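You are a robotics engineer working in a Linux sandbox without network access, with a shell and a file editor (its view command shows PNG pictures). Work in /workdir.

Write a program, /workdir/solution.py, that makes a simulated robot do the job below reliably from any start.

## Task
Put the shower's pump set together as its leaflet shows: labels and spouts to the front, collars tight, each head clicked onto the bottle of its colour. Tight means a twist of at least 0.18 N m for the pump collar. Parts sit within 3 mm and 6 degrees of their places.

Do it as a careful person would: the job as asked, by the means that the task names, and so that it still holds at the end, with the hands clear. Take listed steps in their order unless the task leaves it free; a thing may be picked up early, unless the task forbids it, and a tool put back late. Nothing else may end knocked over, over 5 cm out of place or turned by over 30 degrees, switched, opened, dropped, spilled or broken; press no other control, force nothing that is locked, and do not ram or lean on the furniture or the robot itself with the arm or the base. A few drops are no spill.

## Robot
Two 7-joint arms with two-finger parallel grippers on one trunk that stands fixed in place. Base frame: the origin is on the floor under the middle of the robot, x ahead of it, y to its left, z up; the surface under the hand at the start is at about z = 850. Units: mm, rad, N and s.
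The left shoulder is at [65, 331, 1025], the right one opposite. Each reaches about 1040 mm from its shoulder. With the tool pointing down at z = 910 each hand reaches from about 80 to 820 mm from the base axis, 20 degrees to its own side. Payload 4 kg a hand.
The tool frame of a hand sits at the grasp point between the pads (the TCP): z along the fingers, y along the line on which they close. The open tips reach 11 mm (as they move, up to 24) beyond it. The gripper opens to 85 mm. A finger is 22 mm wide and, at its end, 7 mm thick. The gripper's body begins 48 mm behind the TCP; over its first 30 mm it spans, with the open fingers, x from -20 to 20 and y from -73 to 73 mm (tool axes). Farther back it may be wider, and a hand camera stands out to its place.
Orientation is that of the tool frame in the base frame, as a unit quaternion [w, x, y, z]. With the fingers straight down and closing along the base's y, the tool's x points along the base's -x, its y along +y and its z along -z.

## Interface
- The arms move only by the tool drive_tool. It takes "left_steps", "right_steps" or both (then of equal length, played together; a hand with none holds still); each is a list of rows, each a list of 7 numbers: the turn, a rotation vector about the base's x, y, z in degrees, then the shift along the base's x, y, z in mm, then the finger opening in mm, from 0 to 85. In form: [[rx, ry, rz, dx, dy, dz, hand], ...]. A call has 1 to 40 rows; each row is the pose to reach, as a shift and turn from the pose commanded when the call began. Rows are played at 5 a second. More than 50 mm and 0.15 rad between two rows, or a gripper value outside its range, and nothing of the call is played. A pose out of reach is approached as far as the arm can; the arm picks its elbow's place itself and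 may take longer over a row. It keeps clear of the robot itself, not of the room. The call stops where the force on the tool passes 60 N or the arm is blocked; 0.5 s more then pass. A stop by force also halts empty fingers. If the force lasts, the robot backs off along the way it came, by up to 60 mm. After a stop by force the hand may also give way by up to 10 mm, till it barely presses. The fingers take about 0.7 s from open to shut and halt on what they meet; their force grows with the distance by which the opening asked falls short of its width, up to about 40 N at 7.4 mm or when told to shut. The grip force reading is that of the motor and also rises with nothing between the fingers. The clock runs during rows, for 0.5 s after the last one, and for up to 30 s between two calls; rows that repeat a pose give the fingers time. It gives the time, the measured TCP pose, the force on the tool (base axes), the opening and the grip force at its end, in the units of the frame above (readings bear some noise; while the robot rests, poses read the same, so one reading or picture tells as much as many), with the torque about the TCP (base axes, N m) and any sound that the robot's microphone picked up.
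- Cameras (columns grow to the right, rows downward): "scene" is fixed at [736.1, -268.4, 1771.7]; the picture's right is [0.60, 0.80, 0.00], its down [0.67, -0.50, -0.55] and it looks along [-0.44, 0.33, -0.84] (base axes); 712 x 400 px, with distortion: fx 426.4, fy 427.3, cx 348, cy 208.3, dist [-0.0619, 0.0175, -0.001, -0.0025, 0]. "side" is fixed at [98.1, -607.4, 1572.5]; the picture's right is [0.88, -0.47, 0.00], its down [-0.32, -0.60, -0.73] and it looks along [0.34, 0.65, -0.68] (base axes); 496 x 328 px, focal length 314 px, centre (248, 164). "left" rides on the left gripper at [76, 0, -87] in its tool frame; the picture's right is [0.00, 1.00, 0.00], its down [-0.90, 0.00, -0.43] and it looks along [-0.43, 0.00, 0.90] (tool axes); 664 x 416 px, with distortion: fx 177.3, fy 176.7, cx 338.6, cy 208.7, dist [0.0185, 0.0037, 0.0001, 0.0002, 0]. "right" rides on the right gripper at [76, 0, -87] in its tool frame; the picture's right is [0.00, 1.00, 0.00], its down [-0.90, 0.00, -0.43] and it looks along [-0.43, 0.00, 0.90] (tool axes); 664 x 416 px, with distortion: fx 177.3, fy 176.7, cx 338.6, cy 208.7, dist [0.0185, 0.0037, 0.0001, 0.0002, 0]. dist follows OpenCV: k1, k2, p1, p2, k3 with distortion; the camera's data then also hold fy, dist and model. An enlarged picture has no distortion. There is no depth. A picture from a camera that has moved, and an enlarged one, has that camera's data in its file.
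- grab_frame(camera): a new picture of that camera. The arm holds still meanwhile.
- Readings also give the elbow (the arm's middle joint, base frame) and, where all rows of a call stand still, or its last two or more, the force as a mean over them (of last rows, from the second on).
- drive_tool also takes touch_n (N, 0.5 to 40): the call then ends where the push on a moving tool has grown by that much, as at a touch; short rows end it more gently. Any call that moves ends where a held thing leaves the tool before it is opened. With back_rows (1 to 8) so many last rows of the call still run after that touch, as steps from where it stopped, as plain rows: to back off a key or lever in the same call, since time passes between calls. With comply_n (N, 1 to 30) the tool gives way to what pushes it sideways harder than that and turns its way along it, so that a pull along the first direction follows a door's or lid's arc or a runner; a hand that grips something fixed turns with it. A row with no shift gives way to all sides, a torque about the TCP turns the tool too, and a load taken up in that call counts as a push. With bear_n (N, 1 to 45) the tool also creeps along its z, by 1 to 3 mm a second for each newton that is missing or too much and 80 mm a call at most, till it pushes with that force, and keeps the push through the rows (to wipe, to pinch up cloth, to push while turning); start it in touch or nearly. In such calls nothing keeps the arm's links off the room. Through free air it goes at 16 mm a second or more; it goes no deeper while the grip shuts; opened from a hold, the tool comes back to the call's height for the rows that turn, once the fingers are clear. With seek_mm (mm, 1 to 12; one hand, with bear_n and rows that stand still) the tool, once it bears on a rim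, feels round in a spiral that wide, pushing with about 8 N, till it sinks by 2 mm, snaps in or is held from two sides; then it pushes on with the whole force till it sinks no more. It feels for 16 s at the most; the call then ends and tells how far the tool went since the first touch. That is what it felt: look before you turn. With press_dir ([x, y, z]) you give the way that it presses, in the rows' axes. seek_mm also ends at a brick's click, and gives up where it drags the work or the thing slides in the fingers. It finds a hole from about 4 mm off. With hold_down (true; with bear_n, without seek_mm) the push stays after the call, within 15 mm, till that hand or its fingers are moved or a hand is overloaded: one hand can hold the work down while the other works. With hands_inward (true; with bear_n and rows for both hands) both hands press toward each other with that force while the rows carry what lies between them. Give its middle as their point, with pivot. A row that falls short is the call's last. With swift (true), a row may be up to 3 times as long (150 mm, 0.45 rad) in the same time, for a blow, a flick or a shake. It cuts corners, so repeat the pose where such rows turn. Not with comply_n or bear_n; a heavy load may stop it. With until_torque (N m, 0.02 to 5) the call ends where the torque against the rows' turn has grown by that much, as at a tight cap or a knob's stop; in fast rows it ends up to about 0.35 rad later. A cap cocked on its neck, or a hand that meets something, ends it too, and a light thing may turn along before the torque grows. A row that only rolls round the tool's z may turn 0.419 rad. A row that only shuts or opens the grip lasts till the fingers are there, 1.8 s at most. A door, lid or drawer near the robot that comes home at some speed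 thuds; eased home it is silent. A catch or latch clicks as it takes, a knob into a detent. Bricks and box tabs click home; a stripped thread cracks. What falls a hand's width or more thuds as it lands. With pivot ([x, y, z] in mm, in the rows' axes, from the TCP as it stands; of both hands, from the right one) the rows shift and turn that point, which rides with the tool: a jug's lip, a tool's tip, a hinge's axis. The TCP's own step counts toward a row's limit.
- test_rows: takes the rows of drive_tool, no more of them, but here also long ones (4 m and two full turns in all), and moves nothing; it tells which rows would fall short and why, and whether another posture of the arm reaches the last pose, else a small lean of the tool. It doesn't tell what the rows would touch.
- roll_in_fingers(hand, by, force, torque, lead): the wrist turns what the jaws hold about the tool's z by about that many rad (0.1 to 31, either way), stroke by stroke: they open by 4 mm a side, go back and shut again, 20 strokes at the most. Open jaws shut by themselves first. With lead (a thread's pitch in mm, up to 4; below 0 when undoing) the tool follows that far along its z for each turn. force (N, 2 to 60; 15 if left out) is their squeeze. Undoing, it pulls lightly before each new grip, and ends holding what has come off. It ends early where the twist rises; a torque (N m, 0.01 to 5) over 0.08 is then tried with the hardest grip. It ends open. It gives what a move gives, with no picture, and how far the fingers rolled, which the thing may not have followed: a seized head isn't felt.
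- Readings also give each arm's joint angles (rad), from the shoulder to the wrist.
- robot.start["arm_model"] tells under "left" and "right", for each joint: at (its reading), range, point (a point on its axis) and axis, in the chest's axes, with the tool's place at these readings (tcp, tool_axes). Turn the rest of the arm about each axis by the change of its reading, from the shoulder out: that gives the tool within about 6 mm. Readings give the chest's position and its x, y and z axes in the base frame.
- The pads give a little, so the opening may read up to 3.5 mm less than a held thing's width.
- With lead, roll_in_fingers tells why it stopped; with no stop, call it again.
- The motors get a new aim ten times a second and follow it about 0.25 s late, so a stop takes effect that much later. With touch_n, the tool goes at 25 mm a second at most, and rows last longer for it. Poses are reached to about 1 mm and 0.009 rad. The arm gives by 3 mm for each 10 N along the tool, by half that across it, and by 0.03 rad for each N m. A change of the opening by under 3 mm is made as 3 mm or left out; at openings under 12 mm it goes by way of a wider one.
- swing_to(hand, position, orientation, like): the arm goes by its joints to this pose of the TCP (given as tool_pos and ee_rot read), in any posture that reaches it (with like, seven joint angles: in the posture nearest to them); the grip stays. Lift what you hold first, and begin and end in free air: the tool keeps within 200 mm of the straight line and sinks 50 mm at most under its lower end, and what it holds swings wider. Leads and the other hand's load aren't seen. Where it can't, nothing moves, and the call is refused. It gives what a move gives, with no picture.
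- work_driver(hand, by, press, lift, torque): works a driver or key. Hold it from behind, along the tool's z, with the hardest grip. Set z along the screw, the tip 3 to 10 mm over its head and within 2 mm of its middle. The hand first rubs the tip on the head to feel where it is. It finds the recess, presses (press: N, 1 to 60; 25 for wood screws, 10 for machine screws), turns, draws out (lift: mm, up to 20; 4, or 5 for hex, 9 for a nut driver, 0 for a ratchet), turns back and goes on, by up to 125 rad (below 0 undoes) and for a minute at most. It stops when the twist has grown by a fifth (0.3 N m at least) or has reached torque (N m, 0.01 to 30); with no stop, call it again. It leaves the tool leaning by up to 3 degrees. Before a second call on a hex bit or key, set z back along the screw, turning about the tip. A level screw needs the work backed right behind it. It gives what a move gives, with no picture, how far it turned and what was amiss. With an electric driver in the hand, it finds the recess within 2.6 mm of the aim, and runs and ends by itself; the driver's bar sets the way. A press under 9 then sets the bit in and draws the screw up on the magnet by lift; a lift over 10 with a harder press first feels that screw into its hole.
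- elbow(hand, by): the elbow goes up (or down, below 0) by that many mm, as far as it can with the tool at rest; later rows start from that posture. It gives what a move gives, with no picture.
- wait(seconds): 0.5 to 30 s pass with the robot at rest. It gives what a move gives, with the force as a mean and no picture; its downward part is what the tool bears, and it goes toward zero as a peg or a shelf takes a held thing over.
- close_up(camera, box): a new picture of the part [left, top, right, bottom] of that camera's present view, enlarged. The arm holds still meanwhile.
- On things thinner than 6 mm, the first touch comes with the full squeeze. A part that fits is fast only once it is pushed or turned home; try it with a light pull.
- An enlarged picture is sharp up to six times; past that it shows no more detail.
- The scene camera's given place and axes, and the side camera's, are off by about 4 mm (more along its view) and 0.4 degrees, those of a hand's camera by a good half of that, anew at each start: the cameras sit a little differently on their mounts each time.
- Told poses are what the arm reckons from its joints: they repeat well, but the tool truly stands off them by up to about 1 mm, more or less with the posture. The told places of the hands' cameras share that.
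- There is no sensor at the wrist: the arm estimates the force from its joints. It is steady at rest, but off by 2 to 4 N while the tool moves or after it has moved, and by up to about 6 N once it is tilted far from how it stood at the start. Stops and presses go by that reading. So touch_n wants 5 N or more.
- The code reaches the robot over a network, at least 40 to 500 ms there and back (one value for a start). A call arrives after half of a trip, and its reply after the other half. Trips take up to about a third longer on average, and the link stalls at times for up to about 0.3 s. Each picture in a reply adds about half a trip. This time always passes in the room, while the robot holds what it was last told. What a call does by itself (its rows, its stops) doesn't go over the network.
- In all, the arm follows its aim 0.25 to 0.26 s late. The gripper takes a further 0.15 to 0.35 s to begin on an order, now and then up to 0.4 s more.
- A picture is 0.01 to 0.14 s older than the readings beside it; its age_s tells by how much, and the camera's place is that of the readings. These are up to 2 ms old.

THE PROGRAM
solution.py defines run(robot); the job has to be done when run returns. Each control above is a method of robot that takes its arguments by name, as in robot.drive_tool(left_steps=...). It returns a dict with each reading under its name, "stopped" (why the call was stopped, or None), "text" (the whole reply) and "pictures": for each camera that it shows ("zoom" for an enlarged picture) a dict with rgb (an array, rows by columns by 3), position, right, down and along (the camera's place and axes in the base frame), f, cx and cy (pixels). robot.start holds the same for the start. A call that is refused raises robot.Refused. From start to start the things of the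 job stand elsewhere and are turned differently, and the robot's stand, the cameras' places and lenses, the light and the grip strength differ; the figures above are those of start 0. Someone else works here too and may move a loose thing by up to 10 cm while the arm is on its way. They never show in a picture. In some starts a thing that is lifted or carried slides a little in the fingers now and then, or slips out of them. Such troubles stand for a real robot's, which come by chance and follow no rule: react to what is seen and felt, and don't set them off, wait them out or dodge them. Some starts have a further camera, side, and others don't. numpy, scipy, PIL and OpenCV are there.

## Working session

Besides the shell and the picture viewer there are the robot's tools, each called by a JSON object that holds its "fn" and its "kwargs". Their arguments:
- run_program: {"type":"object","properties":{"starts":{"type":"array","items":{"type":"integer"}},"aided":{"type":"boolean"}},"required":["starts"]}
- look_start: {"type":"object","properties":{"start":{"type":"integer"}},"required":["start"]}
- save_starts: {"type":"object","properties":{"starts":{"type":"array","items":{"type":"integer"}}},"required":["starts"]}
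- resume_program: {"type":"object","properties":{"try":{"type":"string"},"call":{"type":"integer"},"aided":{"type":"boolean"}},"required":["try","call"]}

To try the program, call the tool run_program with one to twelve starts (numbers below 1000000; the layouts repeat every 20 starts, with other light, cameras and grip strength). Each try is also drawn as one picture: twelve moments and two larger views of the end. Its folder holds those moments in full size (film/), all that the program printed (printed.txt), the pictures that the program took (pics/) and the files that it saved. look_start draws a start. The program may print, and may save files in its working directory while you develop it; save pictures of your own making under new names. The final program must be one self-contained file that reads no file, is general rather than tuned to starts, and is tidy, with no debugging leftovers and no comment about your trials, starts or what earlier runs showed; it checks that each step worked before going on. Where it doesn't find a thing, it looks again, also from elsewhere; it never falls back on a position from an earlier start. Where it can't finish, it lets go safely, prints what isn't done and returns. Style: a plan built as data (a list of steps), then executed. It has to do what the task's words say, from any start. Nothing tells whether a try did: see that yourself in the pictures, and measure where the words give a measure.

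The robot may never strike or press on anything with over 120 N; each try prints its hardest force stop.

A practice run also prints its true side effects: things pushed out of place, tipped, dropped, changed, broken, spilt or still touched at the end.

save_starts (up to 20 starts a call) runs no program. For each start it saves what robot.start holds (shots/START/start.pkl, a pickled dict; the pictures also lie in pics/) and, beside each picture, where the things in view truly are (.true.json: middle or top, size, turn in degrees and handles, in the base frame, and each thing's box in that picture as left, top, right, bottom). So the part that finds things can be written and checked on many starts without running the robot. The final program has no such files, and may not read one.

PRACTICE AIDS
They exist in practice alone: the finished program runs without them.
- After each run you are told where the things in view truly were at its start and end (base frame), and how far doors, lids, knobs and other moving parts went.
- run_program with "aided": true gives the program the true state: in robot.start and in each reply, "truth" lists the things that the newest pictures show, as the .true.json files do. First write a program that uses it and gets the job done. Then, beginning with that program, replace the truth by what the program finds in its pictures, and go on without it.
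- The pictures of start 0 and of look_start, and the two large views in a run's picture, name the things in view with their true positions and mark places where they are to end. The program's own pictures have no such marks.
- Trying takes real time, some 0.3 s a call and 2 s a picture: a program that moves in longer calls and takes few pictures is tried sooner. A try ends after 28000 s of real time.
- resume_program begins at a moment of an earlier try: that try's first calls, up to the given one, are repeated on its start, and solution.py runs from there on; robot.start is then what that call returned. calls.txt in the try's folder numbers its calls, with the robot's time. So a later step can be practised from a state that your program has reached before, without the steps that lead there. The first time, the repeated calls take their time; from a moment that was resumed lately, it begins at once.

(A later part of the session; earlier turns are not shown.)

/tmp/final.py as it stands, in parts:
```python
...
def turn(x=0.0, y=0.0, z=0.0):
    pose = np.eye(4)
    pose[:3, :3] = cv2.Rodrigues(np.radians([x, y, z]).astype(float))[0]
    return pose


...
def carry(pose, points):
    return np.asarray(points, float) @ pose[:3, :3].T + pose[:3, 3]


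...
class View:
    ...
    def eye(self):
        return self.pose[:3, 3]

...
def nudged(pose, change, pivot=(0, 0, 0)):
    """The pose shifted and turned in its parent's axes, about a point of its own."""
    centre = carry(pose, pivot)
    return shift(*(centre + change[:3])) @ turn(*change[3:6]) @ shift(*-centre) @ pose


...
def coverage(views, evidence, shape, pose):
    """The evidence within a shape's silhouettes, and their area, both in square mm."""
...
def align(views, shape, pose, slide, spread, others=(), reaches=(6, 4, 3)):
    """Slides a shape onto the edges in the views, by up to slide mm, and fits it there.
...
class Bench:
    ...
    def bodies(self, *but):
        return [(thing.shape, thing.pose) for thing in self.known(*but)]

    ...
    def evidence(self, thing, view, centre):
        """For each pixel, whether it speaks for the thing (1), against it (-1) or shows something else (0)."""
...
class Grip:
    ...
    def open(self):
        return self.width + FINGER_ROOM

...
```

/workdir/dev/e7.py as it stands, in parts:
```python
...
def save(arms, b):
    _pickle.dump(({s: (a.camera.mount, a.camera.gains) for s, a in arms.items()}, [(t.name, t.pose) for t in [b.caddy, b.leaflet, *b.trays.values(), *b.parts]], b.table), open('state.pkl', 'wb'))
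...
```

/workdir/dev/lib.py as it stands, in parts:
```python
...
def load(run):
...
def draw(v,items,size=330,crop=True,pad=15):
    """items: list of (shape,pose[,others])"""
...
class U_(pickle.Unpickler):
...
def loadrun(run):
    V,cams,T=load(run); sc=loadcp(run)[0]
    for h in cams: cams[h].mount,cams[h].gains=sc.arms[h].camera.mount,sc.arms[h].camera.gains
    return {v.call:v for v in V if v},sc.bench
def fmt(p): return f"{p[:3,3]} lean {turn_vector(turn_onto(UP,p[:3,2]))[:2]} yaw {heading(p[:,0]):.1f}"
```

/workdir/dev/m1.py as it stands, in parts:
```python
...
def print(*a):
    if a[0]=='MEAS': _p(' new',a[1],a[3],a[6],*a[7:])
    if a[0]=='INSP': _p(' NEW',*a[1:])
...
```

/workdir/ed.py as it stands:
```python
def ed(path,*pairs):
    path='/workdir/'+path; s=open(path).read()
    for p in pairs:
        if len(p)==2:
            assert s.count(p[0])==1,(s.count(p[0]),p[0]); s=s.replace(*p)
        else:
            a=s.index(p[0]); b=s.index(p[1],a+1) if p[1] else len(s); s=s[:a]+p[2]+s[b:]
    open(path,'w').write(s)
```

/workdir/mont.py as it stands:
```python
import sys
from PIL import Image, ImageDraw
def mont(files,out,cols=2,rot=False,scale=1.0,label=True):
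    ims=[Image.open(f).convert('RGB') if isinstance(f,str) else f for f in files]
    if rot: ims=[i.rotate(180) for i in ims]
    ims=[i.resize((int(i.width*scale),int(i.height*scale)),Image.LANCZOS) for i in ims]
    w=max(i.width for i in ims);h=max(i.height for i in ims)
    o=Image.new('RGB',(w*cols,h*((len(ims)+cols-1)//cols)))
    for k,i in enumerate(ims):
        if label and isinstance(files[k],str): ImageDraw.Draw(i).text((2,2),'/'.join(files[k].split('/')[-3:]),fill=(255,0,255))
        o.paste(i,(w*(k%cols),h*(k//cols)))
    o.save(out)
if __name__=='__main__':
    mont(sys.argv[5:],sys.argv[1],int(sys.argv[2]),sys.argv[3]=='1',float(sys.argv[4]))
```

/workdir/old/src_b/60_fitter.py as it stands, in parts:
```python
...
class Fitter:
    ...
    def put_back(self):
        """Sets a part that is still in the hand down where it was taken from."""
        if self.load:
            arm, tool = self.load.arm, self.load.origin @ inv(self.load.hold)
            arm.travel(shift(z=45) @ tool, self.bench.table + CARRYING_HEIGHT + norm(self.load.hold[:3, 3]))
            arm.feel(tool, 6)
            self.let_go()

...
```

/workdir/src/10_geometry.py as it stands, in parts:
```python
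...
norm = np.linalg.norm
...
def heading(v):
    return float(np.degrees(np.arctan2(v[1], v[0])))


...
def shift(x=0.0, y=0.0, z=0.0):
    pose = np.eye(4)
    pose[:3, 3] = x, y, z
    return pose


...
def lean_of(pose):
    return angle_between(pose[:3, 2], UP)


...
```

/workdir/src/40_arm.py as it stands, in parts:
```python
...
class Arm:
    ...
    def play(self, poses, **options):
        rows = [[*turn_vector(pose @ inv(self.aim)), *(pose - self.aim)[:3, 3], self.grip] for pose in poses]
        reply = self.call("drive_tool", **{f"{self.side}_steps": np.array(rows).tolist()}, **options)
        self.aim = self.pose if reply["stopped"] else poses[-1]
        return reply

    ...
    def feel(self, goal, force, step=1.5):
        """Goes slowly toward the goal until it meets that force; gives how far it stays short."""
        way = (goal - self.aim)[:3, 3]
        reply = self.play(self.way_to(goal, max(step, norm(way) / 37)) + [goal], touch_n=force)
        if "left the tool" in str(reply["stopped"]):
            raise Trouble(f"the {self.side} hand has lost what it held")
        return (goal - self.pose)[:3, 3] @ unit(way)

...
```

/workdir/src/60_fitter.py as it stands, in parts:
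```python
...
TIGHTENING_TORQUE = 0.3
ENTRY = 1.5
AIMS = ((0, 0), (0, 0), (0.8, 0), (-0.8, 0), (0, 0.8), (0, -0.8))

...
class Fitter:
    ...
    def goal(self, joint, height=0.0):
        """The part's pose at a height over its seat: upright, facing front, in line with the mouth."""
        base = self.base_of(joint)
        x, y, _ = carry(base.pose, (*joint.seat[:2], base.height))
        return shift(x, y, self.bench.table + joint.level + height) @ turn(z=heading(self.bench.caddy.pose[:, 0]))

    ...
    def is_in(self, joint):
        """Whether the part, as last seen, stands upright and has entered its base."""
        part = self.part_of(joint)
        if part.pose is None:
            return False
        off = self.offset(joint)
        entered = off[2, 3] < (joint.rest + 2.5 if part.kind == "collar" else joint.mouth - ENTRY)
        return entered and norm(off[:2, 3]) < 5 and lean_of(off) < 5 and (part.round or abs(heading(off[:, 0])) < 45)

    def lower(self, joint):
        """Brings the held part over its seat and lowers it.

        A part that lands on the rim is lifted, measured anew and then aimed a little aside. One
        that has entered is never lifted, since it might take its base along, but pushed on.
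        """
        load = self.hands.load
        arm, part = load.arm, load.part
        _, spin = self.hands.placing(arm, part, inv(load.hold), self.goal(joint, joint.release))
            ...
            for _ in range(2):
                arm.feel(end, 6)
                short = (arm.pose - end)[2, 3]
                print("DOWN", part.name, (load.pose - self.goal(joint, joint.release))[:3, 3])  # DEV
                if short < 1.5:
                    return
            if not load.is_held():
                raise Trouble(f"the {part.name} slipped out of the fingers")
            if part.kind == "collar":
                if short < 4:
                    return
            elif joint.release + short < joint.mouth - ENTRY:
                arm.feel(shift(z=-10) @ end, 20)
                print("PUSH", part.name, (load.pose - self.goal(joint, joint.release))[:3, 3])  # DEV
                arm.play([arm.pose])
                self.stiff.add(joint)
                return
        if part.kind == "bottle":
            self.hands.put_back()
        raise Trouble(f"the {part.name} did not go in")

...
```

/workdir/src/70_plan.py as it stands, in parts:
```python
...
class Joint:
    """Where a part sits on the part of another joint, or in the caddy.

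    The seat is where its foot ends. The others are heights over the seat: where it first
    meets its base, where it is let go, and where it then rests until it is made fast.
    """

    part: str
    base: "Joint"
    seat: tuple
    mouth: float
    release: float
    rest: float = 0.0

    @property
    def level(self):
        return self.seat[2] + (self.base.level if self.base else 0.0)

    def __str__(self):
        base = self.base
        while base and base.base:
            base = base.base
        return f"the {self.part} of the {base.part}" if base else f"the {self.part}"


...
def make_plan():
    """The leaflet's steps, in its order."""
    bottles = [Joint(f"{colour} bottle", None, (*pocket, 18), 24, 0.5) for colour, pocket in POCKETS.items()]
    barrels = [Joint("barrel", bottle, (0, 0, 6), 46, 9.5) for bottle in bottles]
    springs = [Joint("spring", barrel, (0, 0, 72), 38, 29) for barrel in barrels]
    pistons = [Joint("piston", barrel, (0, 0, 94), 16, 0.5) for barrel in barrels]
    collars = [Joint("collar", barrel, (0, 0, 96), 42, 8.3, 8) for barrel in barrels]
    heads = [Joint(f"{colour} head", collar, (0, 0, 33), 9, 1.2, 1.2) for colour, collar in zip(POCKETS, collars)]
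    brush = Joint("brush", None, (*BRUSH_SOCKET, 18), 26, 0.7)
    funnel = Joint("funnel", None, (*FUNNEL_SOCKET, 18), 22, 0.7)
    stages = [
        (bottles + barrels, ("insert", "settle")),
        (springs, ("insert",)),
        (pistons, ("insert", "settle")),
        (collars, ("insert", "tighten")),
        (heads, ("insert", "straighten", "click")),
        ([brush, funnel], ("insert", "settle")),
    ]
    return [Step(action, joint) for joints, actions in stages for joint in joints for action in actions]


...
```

```bash
cd /workdir; awk '/STEP insert the orange bottle/{f=1} f' runs/034_start28/out.txt | head -48 | grep -v -E "pic " | cut -c1-185; rm -f v/*.png; python mont.py v/a.png 1 0 0.85 $(ls runs/034_start28/d00*_meas* | tail -2) runs/034_start28/d0084_insp*
```

```text
STEP insert the orange bottle [real 114 cpu 27]
grasp left 1.1 108 [  0.    -0.   124.53] lean [0. 0.] yaw -165.0
   # 62 drive l  t 119.7 [482.1, 290.8, 1020.5] F [-1.0, 0.0, -0.3] Tz 0.04 op 34.4 0.0 j7 -1.698 
   # 63 drive l  t 120.8 [482.0, 290.9, 1019.3] F [-0.7, 0.0, -0.4] Tz 0.0 op 34.4 0.1 j7 -1.696 
PICK orange bottle [482.05 290.8  855.23] lean [0.13 0.13] yaw -89.7 moved [ 0.43 -0.01 -0.01] 0.81
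   # 65 drive l {'touch_n': 8} t 123.8 [482.1, 289.9, 979.5] F [-0.4, -0.1, 1.4] Tz -0.01 op 34.4 0.0 j7 -1.679 
   # 66 drive l  t 125.5 [482.4, 290.1, 979.8] F [0.0, 0.1, 1.3] Tz -0.08 op 24.8 22.1 j7 -1.679 
   # 67 drive l  t 127.3 [482.4, 289.9, 1024.6] F [-0.4, -1.3, -1.1] Tz 0.07 op 24.8 22.0 j7 -1.712 
   # 68 drive l  t 129.0 [482.4, 290.9, 1120.2] F [-0.6, 0.0, -0.7] Tz 0.14 op 24.8 22.0 j7 -1.749 
   # 69 drive l  t 132.6 [440.8, -55.5, 1119.6] F [-0.1, 0.7, 0.5] Tz -0.01 op 24.8 22.0 j7 -0.67 
slide? 0.8 0.8
MEAS orange bottle hold [ 0.22 -0.19 -0.39] [-0.19 -0.   -0.  ] base [-0.07 -0.19 -0.04] off [-0.33 -0.19 -0.78] [0.84 0.86 0.89 0.86]
   # 72 drive l {'touch_n': 8} t 139.1 [441.7, -55.1, 1021.1] F [-0.4, -0.6, 0.7] Tz -0.07 op 24.8 22.4 j7 -0.665 
slide? 0.74 0.74
MEAS orange bottle hold [-0.51  0.23  0.45] [-0.02  0.2   0.  ] base [-0.01  0.38 -0.85] off [-0.31 -0.35  0.22] [0.82 0.82 0.88 0.82]
   # 75 drive l  t 141.7 [442.2, -55.0, 1019.8] F [-0.5, -0.4, 0.9] Tz -0.02 op 24.8 22.0 j7 -0.663 
   # 76 drive l  t 142.5 [441.9, -55.2, 1019.1] F [-0.6, -0.3, 0.8] Tz 0.04 op 24.8 21.3 j7 -0.663 
homed 1 [-0.23 -0.18  0.  ] [-0.03 -0.01  0.  ]
   # 77 drive l {'touch_n': 6} t 144.5 [442.8, -55.1, 1015.9] F [0.2, -0.2, 0.8] Tz -0.03 op 24.8 21.5 j7 -0.661 stopped in row 6 (left hand): touch
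DOWN orange bottle [ 0.42 -0.07 22.54]
   # 78 drive l {'touch_n': 6} t 146.2 [442.8, -54.7, 1015.1] F [-0.3, 0.3, 0.0] Tz -0.05 op 24.8 21.7 j7 -0.661 stopped in row 5 (left hand): touch
DOWN orange bottle [ 0.67  0.32 21.74]
   # 79 drive l {'touch_n': 20} t 149.6 [445.2, -55.5, 1012.6] F [-0.4, 0.1, 0.9] Tz 0.03 op 24.8 26.2 j7 -0.665 stopped in row 13 (left hand): touch
PUSH orange bottle [ 4.79 -1.27 19.26]
   # 80 drive l  t 150.4 [445.4, -55.7, 1012.6] F [-0.4, 0.0, 0.8] Tz 0.04 op 24.8 25.2 j7 -0.665 
   # 81 drive l  t 152.1 [445.4, -55.7, 1012.6] F [0.0, -0.2, 0.5] Tz 0.03 op 34.8 0.0 j7 -0.665 
   # 82 drive l  t 154.1 [445.2, -55.5, 1057.6] F [0.0, -0.3, -0.3] Tz -0.04 op 34.8 0.0 j7 -0.672 
INSP orange bottle [-2.88  2.44 -6.24] lean [0.61 0.55] yaw 3.8 0.22
to insert the orange bottle: the orange bottle does not show in its place
STEP insert the orange bottle [real 163 cpu 31]
INSP orange bottle [-2.57  2.3  -5.85] lean [0.23 0.37] yaw 4.6 0.22
   # 87 drive l  t 158.9 [445.0, -55.7, 1080.4] F [-1.0, -0.8, -0.5] Tz 0.11 op 34.8 0.0 j7 -0.674 
   # 88 drive l  t 162.2 [327.6, 312.0, 1080.2] F [0.3, -0.7, 0.9] Tz 0.03 op 34.8 0.0 j7 0.77 
   # 89 drive r  t 165.0 [446.7, -81.0, 1156.0] F [-1.3, 0.3, 1.0] Tz 0.0 op 85.2 0.0 j7 -0.606 
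   # 92 drive r  t 167.2 [347.7, -56.2, 1131.4] F [0.7, 0.7, 0.9] Tz -0.09 op 85.2 0.1 j7 -0.909 
```

View /workdir/v/a.png

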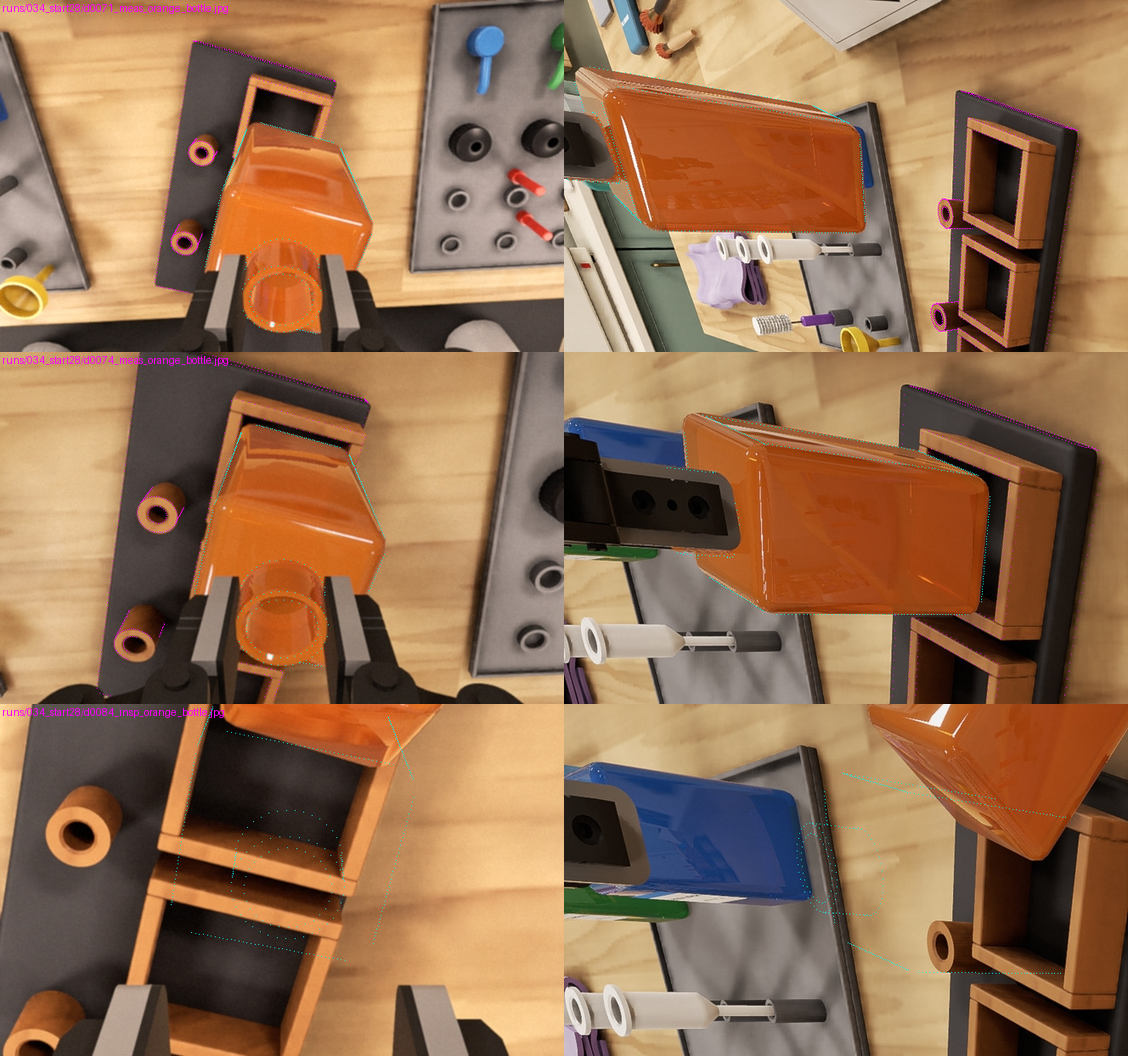

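```bash
cd /workdir && for r in runs/027_* runs/028* runs/034_*; do echo $r; grep -E "^(DOWN|PUSH)" $r/out.txt | tr -d '[]' | awk '$NF>1.4||$1=="PUSH"{printf "%s%s:%.1f,%.1f,%.1f ", ($1=="PUSH"?"P-":""), substr($(NF-3),1,3), $(NF-2),$(NF-1),$NF}' | cut -c1-420; echo; done; sed -n '/# 14 /,/# 26 /p' runs/028_start39/out.txt | grep -v -E "pic |slide|MEAS" | cut -c1-170; sed -n '/# 355 /,/# 366 /p' runs/033_start20/out.txt | grep -v -E "pic |slide|MEAS" | cut -c1-170
```

```text
runs/027_start29
hea:0.3,0.4,3.0 hea:0.3,-0.2,2.3 

runs/027_start36
pis:-0.2,-0.1,12.9 pis:0.3,0.3,6.4 hea:0.7,-0.2,2.7 hea:0.1,0.3,2.1 hea:0.7,0.0,2.5 hea:0.7,0.0,2.5 bru:0.1,-0.1,1.6 bru:0.1,-0.1,1.6 

runs/027_start39
bot:0.1,-0.1,23.4 bar:0.1,-0.2,11.7 bar:0.4,-0.6,11.7 pis:0.2,-0.0,12.7 pis:0.1,-0.2,9.7 pis:-0.1,0.6,10.0 pis:-0.1,0.4,9.8 pis:-0.8,0.1,10.0 pis:-0.5,-0.2,10.0 

runs/028_start39
pis:0.0,0.4,10.1 pis:-0.3,0.0,10.0 P-pis:-0.6,0.9,-0.9 hea:0.1,0.5,2.3 hea:0.1,0.5,2.3 

runs/034_start28
bot:0.4,-0.1,22.5 bot:0.7,0.3,21.7 P-bot:4.8,-1.3,19.3 bot:0.5,-0.2,22.4 bot:0.4,-0.2,22.1 hea:0.1,0.4,4.3 hea:0.1,0.4,2.3 P-hea:0.7,0.7,0.2 hea:0.5,1.0,4.9 hea:-0.4,0.3,3.9 P-hea:0.4,0.7,0.1 

runs/034_start30
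hea:-0.0,-0.1,3.1 hea:-0.2,-0.2,1.9 P-hea:0.6,0.2,-0.6 hea:0.5,0.0,3.9 hea:-0.1,-0.0,2.2 P-hea:0.7,0.3,-1.5 hea:0.3,0.2,4.1 bru:-0.3,0.4,2.4 

runs/034_start31
hea:0.2,0.1,2.3 hea:0.2,0.1,2.1 P-hea:0.5,0.4,-0.2 hea:-0.1,-0.3,2.0 hea:-0.1,-0.3,2.0 P-hea:0.5,0.3,0.1 

runs/034_start32
col:0.3,0.4,3.3 hea:0.5,0.4,3.3 hea:0.5,0.3,3.3 P-hea:0.7,0.8,0.3 hea:0.8,-0.0,3.7 hea:0.1,0.6,3.1 P-hea:0.7,0.7,-0.0 

runs/034_start33
bot:0.2,-0.4,23.0 bot:0.4,-0.4,23.3 bot:-1.5,-0.5,23.2 col:0.4,0.2,3.2 col:0.5,0.4,2.5 hea:0.0,0.0,1.6 hea:0.0,0.0,1.6 P-hea:0.9,0.3,-0.5 hea:0.1,-0.2,6.6 hea:0.1,0.5,2.3 hea:0.1,0.6,1.9 P-hea:0.5,1.1,0.1 

   # 15 drive r  t 442.6 [248.7, 73.6, 1038.0] F [-0.3, -2.0, 1.9] Tz 0.09 op 8.4 35.9 j7 -1.34 
   # 16 drive r  t 443.4 [248.9, 73.4, 1037.2] F [0.2, -1.5, 1.8] Tz -0.1 op 8.4 34.9 j7 -1.34 
   # 17 drive r  t 444.2 [248.7, 73.5, 1038.1] F [-0.1, -1.3, 1.1] Tz -0.07 op 8.4 35.5 j7 -1.34 
homed 2 [ 0.23 -0.18  0.  ] [-0.33  0.18  0.  ]
   # 18 drive r {'touch_n': 6} t 446.8 [248.5, 74.1, 1029.5] F [-0.8, -1.6, 2.9] Tz 0.28 op 8.4 34.8 j7 -1.346 stopped in row 10 (right hand): touch
DOWN piston [ 0.03  0.42 10.09]
   # 19 drive r {'touch_n': 6} t 448.3 [248.2, 73.7, 1029.4] F [-1.0, -0.8, 2.7] Tz 0.07 op 8.4 35.0 j7 -1.344 stopped in row 5 (right hand): touch
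DOWN piston [-0.27  0.02  9.99]
   # 20 drive r {'touch_n': 20} t 451.9 [247.8, 73.8, 1018.5] F [-2.0, -4.1, 19.0] Tz 0.13 op 8.4 34.9 j7 -1.344 
PUSH piston [-0.57  0.93 -0.91]
   # 21 drive r  t 452.7 [247.8, 73.5, 1018.6] F [-1.0, -0.8, 2.6] Tz 0.16 op 8.4 34.6 j7 -1.34 
   # 22 drive r  t 454.3 [247.8, 73.5, 1018.6] F [-1.0, -0.6, 1.8] Tz 0.17 op 18.0 0.1 j7 -1.34 
   # 23 drive r  t 456.2 [247.8, 73.2, 1063.8] F [-1.5, -0.1, 0.3] Tz -0.04 op 18.0 0.0 j7 -1.318 
   # 24 drive r  t 457.2 [248.1, 73.1, 1078.4] F [-0.6, 0.3, -0.5] Tz 0.11 op 18.0 0.0 j7 -1.311 
   # 25 drive r  t 458.7 [248.3, 74.2, 1078.3] F [-0.4, 0.2, 0.3] Tz -0.02 op 0.0 33.8 j7 -1.319 
   # 26 drive r  t 459.9 [247.3, 73.4, 1051.6] F [0.0, 1.6, 1.5] Tz 0.0 op 0.0 34.2 j7 -1.328 
   # 355 drive r  t 505.5 [426.1, -9.1, 1037.6] F [1.3, 0.4, 1.9] Tz -0.15 op 8.4 30.3 j7 -0.66 
homed 1 [ 0.13 -0.02  0.  ] [-0.07  0.06  0.  ]
   # 356 drive r {'touch_n': 6} t 508.2 [426.4, -8.5, 1027.0] F [0.2, -1.1, 1.6] Tz -0.03 op 8.4 30.3 j7 -0.66 stopped in row 11 (right hand): touch
DOWN piston [0.43 0.48 7.11]
   # 357 drive r {'touch_n': 6} t 509.7 [426.1, -9.4, 1026.4] F [-1.3, 0.3, 0.6] Tz -0.12 op 8.4 29.8 j7 -0.661 stopped in row 5 (right hand): touch
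DOWN piston [0.44 0.39 6.52]
   # 358 drive r {'touch_n': 20} t 512.9 [426.0, -8.6, 1019.2] F [-2.6, -3.4, 15.7] Tz 0.01 op 8.4 30.2 j7 -0.663 
PUSH piston [ 0.03  0.28 -0.69]
   # 359 drive r  t 513.6 [425.9, -8.6, 1019.3] F [-1.4, -0.1, 1.3] Tz 0.01 op 8.4 30.2 j7 -0.663 
   # 360 drive r  t 515.0 [425.8, -8.6, 1019.3] F [-1.1, 0.1, 0.2] Tz 0.01 op 18.1 0.1 j7 -0.663 
   # 361 drive r  t 516.9 [425.8, -8.8, 1064.8] F [-0.4, 0.4, 1.9] Tz -0.1 op 18.1 0.1 j7 -0.668 
INSP piston [-0.22 -0.17  0.04] lean [ 0.39 -0.17] yaw -0.0 0.87
STEP settle the piston of the blue bottle [real 583 cpu 54]
   # 364 drive r  t 518.4 [426.0, -8.8, 1063.3] F [0.2, 0.6, -0.1] Tz -0.14 op 0.0 28.2 j7 -0.663 
   # 365 drive r  t 519.4 [425.8, -8.8, 1052.5] F [-1.5, -0.6, -0.6] Tz -0.04 op 0.0 28.3 j7 -0.661 
   # 366 drive r {'touch_n': 40} t 525.9 [426.8, -8.3, 1035.5] F [-0.6, -1.3, 2.4] Tz 0.04 op 0.0 28.0 j7 -0.67 stopped in row 30 (right hand): touch
```

```bash
cd /workdir && sed -n '/# 157 /,/# 214 /p' runs/034_start28/out.txt | grep -E "^(FOUND|PICK|grasp|pass|sweep|to )|# 20[4-9]|# 21" | cut -c1-190; rm -f v/*.png; python mont.py v/a.png 2 0 0.8 $(ls runs/034_start28/d0*_pick_orange_bottle* | sed -n '2p;3p;4p;$p')
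```

```text
to insert the orange bottle: the orange bottle is no longer where it was
   # 204 pic right [real 667 cpu 292]
   # 205 pic right [real 668 cpu 292]
   # 206 drive r  t 504.0 [453.7, -467.4, 1160.0] F [0.1, 0.5, 0.0] Tz -0.02 op 85.2 0.1 j7 0.407 
   # 207 pic right [real 670 cpu 292]
   # 208 pic right [real 670 cpu 292]
FOUND orange bottle [551.96 -98.53 876.08] lean [-42.69 -79.23] yaw 151.7
grasp right 0.3 45 [-12.25   0.    45.  ] lean [ -0. -90.] yaw 33.7
   # 209 drive r  t 519.4 [512.4, -76.3, 1020.3] F [-0.4, 1.4, 0.5] Tz 0.15 op 62.4 0.0 j7 -0.923 
   # 210 drive r  t 521.6 [517.9, -79.5, 943.6] F [2.9, -3.8, 25.7] Tz 0.38 op 66.4 20.0 j7 -0.899 
   # 211 drive r  t 523.3 [512.2, -76.1, 919.4] F [-0.2, 0.0, 5.6] Tz -0.02 op 64.0 1.7 j7 -0.911 stopped in row 2 (right hand): the held thing left the tool; the commanded pose is now the m
   # 212 drive r  t 525.2 [511.3, -75.9, 1018.6] F [-1.3, 0.1, 0.0] Tz 0.14 op 62.0 0.0 j7 -0.932 
to insert the orange bottle: the right arm was stopped: stopped in row 2 (right hand): the held thing left the tool; the commanded pose is now the measured one
grasp left 1.1 108 [ -0.    -0.   124.53] lean [ 0. -0.] yaw 105.0
   # 213 drive r  t 526.7 [511.3, -75.9, 1078.7] F [0.2, 0.4, 0.1] Tz 0.0 op 62.0 0.0 j7 -0.941 
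   # 214 drive r  t 529.4 [326.9, -327.4, 1079.6] F [0.9, -0.2, 0.4] Tz -0.04 op 62.0 0.0 j7 0.745 
```

View /workdir/v/a.png

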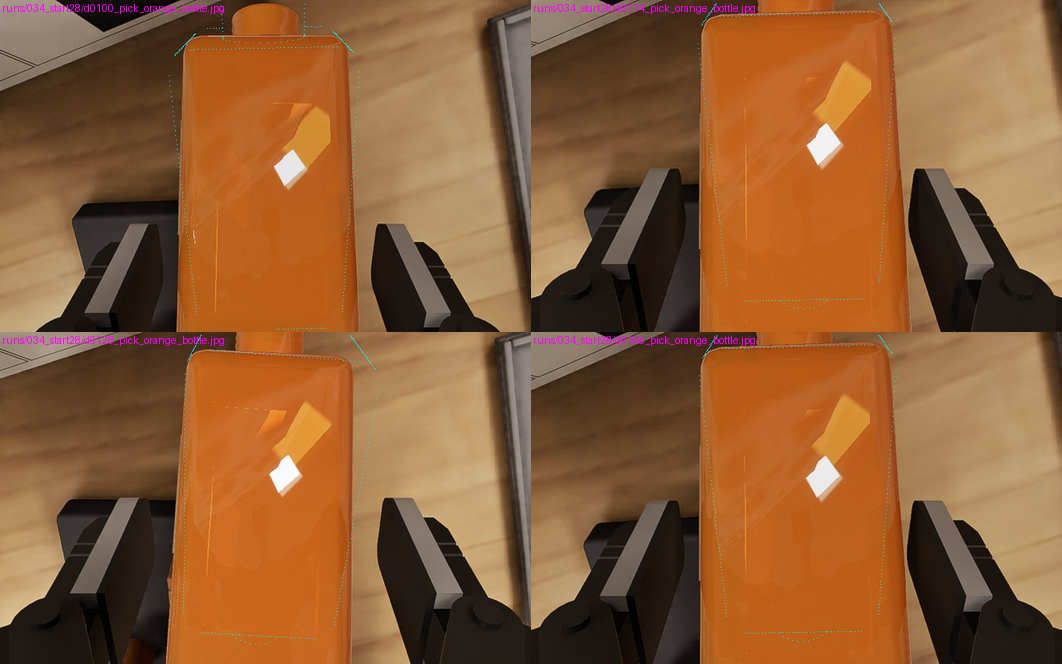

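```bash
cd /workdir && python - <<'E'
from ed import ed
ed('src/60_fitter.py',
('ENTRY = 1.5\n',''),
('        entered = off[2, 3] <','    def lower','''        upright = lean_of(off) < 5 and (part.round or abs(heading(off[:, 0])) < 45)
        return upright and norm(off[:2, 3]) < 5 and off[2, 3] < joint.entry

'''),
('            if part.kind == "collar":\n                if short < 4','        if part.kind == "bottle":\n            self.hands.put_back()','''            if joint.release + short < joint.entry:
                if part.kind != "collar":
                    arm.feel(shift(z=-10) @ end, 20)
                    print("PUSH", part.name, (load.pose - self.goal(joint, joint.release))[:3, 3])  # DEV
                    arm.play([arm.pose])
                    self.stiff.add(joint)
                return
'''))
ed('src/70_plan.py',
('''    The seat is where its foot ends. The others are heights over the seat: where it first
    meets its base, where it is let go, and where it then rests until it is made fast.''','''    The seat is where its foot ends. The others are heights over the seat: where it first meets its
    base, where it has surely entered, where it is let go, and where it rests until it is made fast.'''),
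('    mouth: float\n','    mouth: float\n    entry: float\n'),
('18), 24, 0.5)','18), 24, 14, 0.5)'),('46, 9.5)','46, 32, 9.5)'),('38, 29)','38, 33, 29)'),('16, 0.5)','16, 13.5, 0.5)'),
('42, 8.3, 8)','42, 12, 8.3, 8)'),('9, 1.2, 1.2)','9, 7, 1.2, 1.2)'),('26, 0.7)','26, 16, 0.7)'),('22, 0.7)','22, 12, 0.7)'))
E
cat dev/f2.py; ls runs/034_start28 | grep "^se"; sed -n 170,250p src/10_geometry.py
```

```text
from lib import *
import lib
for run in sys.argv[1:]:
    run,_,only=run.partition(':')
    V,B=loadrun('/workdir/runs/'+run)
    for f in sorted(glob.glob(f'/workdir/runs/{run}/se*pkl')):
        n=int(f[-8:-4])
        if only and str(n) not in only.split(','): continue
        sc,part,centre=U_(open(f,'rb')).load(); views=[V[k] for k in V if k<=n][-6:]; L=[]
        lib.print=lambda *a:L.append(a); t=time.time(); sc.bench.find_stray(part,views,centre)
        L=sorted([l for l in L if l[-1]],key=lambda l:-l[-2])
        print(n,part.name,f'{time.time()-t:.0f}s',part.pose is not None and fmt(part.pose),[(float(l[3]),float(l[4]),l[2][1:4]+l[2].split('lean')[1][1:7]) for l in L[:1]+L[3::4][:3]],flush=True)
se0097.pkl
se0111.pkl
se0125.pkl
se0139.pkl
se0153.pkl
se0167.pkl
se0177.pkl
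se0187.pkl
se0198.pkl
se0208.pkl

    def distance(self, points):
        return self.solid.distance(carry(inv(self.pose), points))

    def surface(self):
        return carry(self.pose, self.solid.surface())


class Shape:
    """A rigid body: its solids, the edges that show in pictures, and how true to size those are.

    Hints are pairs of a vote and an edge that is too vague to fit, or that must not show.
    """

    def __init__(self, solids, edges=(), outlined=True, tolerance=0.3, hints=()):
        self.solids, self.tolerance = solids, tolerance
        edges = [*edges, *(edge for solid in solids if outlined for edge in solid.outline())]
        voted = [*((1.0, edge) for edge in edges), *hints]
        self.edges = np.vstack([edge for _, edge in voted])
        self.votes = np.concatenate([np.full(len(edge), vote) for vote, edge in voted])
        self.skin = self.surface()
        self.middle = (self.skin.min(0) + self.skin.max(0)) / 2
        self.half = self.skin.max(0) - self.middle
        self.reach = norm(self.skin - self.middle, axis=1).max()

    def surface(self):
        points = np.vstack([solid.surface() for solid in self.solids])
        return points[self.distance(points) > -0.1]

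    def corners(self):
        """For each solid, the points that span it."""
        return [points[ConvexHull(points).vertices] for points in (solid.surface() for solid in self.solids)]

    def distance(self, points):
        return np.min([solid.distance(points) for solid in self.solids], 0)

    def gap(self, pose, points, limit):
        """The distance of each point from the body at that pose, up to a limit."""
        local = carry(inv(pose), points)
        near = np.all(abs(local - self.middle) < self.half + limit, -1)
        gaps = np.full(near.shape, float(limit))
        if near.any():
            gaps[near] = np.minimum(self.distance(local[near]), limit)
        return gaps

    def footprint(self, pose):
        """Seen from above at that pose: points within the body, and points just round it."""
        skin = carry(pose, self.skin)
        axes = [span(low - 8, high + 8, max(2.5, self.reach / 12)) for low, high in zip(skin.min(0), skin.max(0))]
        columns = grid(*axes).reshape(-1, len(axes[2]), 3)
        gaps = self.gap(pose, columns, 9)
        points, gaps = columns[np.arange(len(gaps)), gaps.argmin(1)], gaps.min(1)
        return points[gaps < 0], points[(gaps > 2) & (gaps < 7)]

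    def hides(self, pose, points, eye, margin=-0.12):
        """Which points the body hides from the eye."""
        rays = unit(eye - points)
        to_middle = carry(pose, self.middle) - points
        nearest = np.sum(to_middle * rays, 1)
        tested = (norm(to_middle - rays * nearest[:, None], axis=1) < self.reach + 1) & (nearest > -self.reach)
        steps = np.arange(0, 2 * self.reach, min(2.5, max(1.0, self.reach / 30)))
        along = np.maximum(nearest[tested] - self.reach, 0.6)[:, None] + steps
        along = np.minimum(along, norm(eye - points[tested], axis=1)[:, None] - 25)
        marched = points[tested, None] + rays[tested, None] * along[..., None]
        tested[tested] = (self.gap(pose, marched, 3.0) < margin).any(1)
        return tested

    def contour(self, pose, eye):
        """Points and tangents of all edges as seen from the eye, and which of them exist."""
        points, tangents = carry(pose, self.edges[:, :3]), self.edges[:, 3:6] @ pose[:3, :3].T
        radius, slope = self.edges[:, 6:7], self.edges[:, 7:8]
        along = np.sum((eye - points) * tangents, 1, keepdims=True)
        across = eye - points - along * tangents
        cosine = (abs(radius) + slope * along) / (norm(across, axis=1, keepdims=True) + 1e-9)
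        sine = np.sign(radius) * np.sqrt(np.maximum(1 - cosine**2, 0))
        outward = cosine * unit(across) + sine * np.cross(tangents, unit(across))
        return points + abs(radius) * outward, tangents + slope * outward, abs(cosine[:, 0]) < 0.97
```

```bash
cd /workdir/dev && cat > f3.py <<'E'
from lib import *
run='034_start28'; V,B=loadrun('/workdir/runs/'+run); n=int(sys.argv[1])
sc,part,centre=U_(open(f'/workdir/runs/{run}/se{n:04d}.pkl','rb')).load(); views=[V[k] for k in V if k<=n][-6:]; b=sc.bench
ev=[b.evidence(part,v,centre) for v in views]; sh=part.shape
T=shift(518,-92,894)@turn(z=-20)@turn(y=110)@shift(z=-56.75); best=[]
for l in range(-15,25,5):
    for yw in(-10,-5,0,5):
        p,s=align(views,sh,nudged(T@nudged(np.eye(4),(0,0,0,0,l,0),sh.middle),(0,0,0,0,0,yw),sh.middle),9,(4,4,4,4,4,4),b.bodies(part),(12,8,6,4,3)); best.append((s,l,p))
s,l,T=max(best,key=lambda x:x[0]); print(fmt(T),carry(T,sh.middle),s,coverage(views,ev,sh,T))
ims=[draw(v,[(sh,T)],300) for v in views]
import copy
for v,e in zip(views,ev):
    w=copy.copy(v); w.rgb=np.uint8(np.dstack([e*120+128]*3)); ims.append(draw(w,[(sh,T)],300))
k=[0,2,3,5]; out=np.vstack([np.hstack([np.array(ims[i+o]) for i in k]) for o in(0,6)]); Image.fromarray(out).save('/workdir/v/a.png')
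E
rm -f ../v/*.png; python f3.py 111
```

```text
[468.   -66.25 928.09] lean [ 42.66 117.74] yaw 160.1 [511.58 -82.04 895.35] 0.8930197369287887 [30708.3  44943.23]
```

View /workdir/v/a.png

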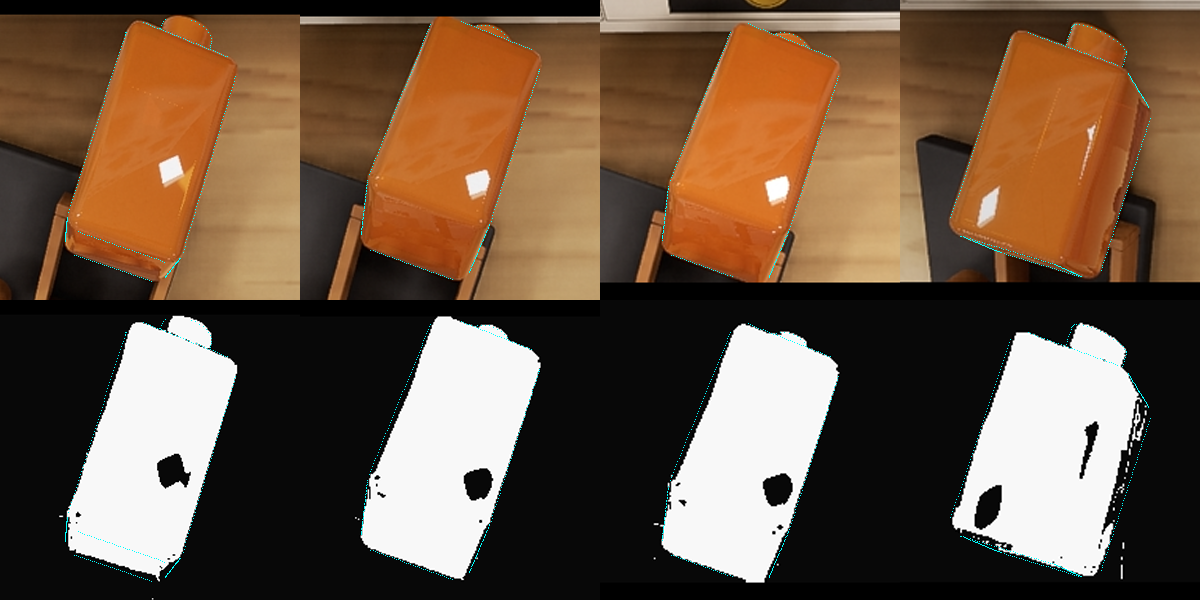

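```bash
cd /workdir; ls; cat build.sh; wc -l src/*
```

```text
build.sh
dev
ed.py
final.py
mont.py
old
pics
runs
shots
solution.py
src
start0
v
#!/bin/bash
cd /workdir; cat src/*.py $1 dev/rec.py > solution.py && python -c "import solution"
  249 src/10_geometry.py
  124 src/20_shapes.py
  327 src/30_vision.py
  268 src/35_things.py
  212 src/40_arm.py
  160 src/50_survey.py
  308 src/55_hands.py
  303 src/60_fitter.py
   91 src/70_plan.py
 2042 total
```

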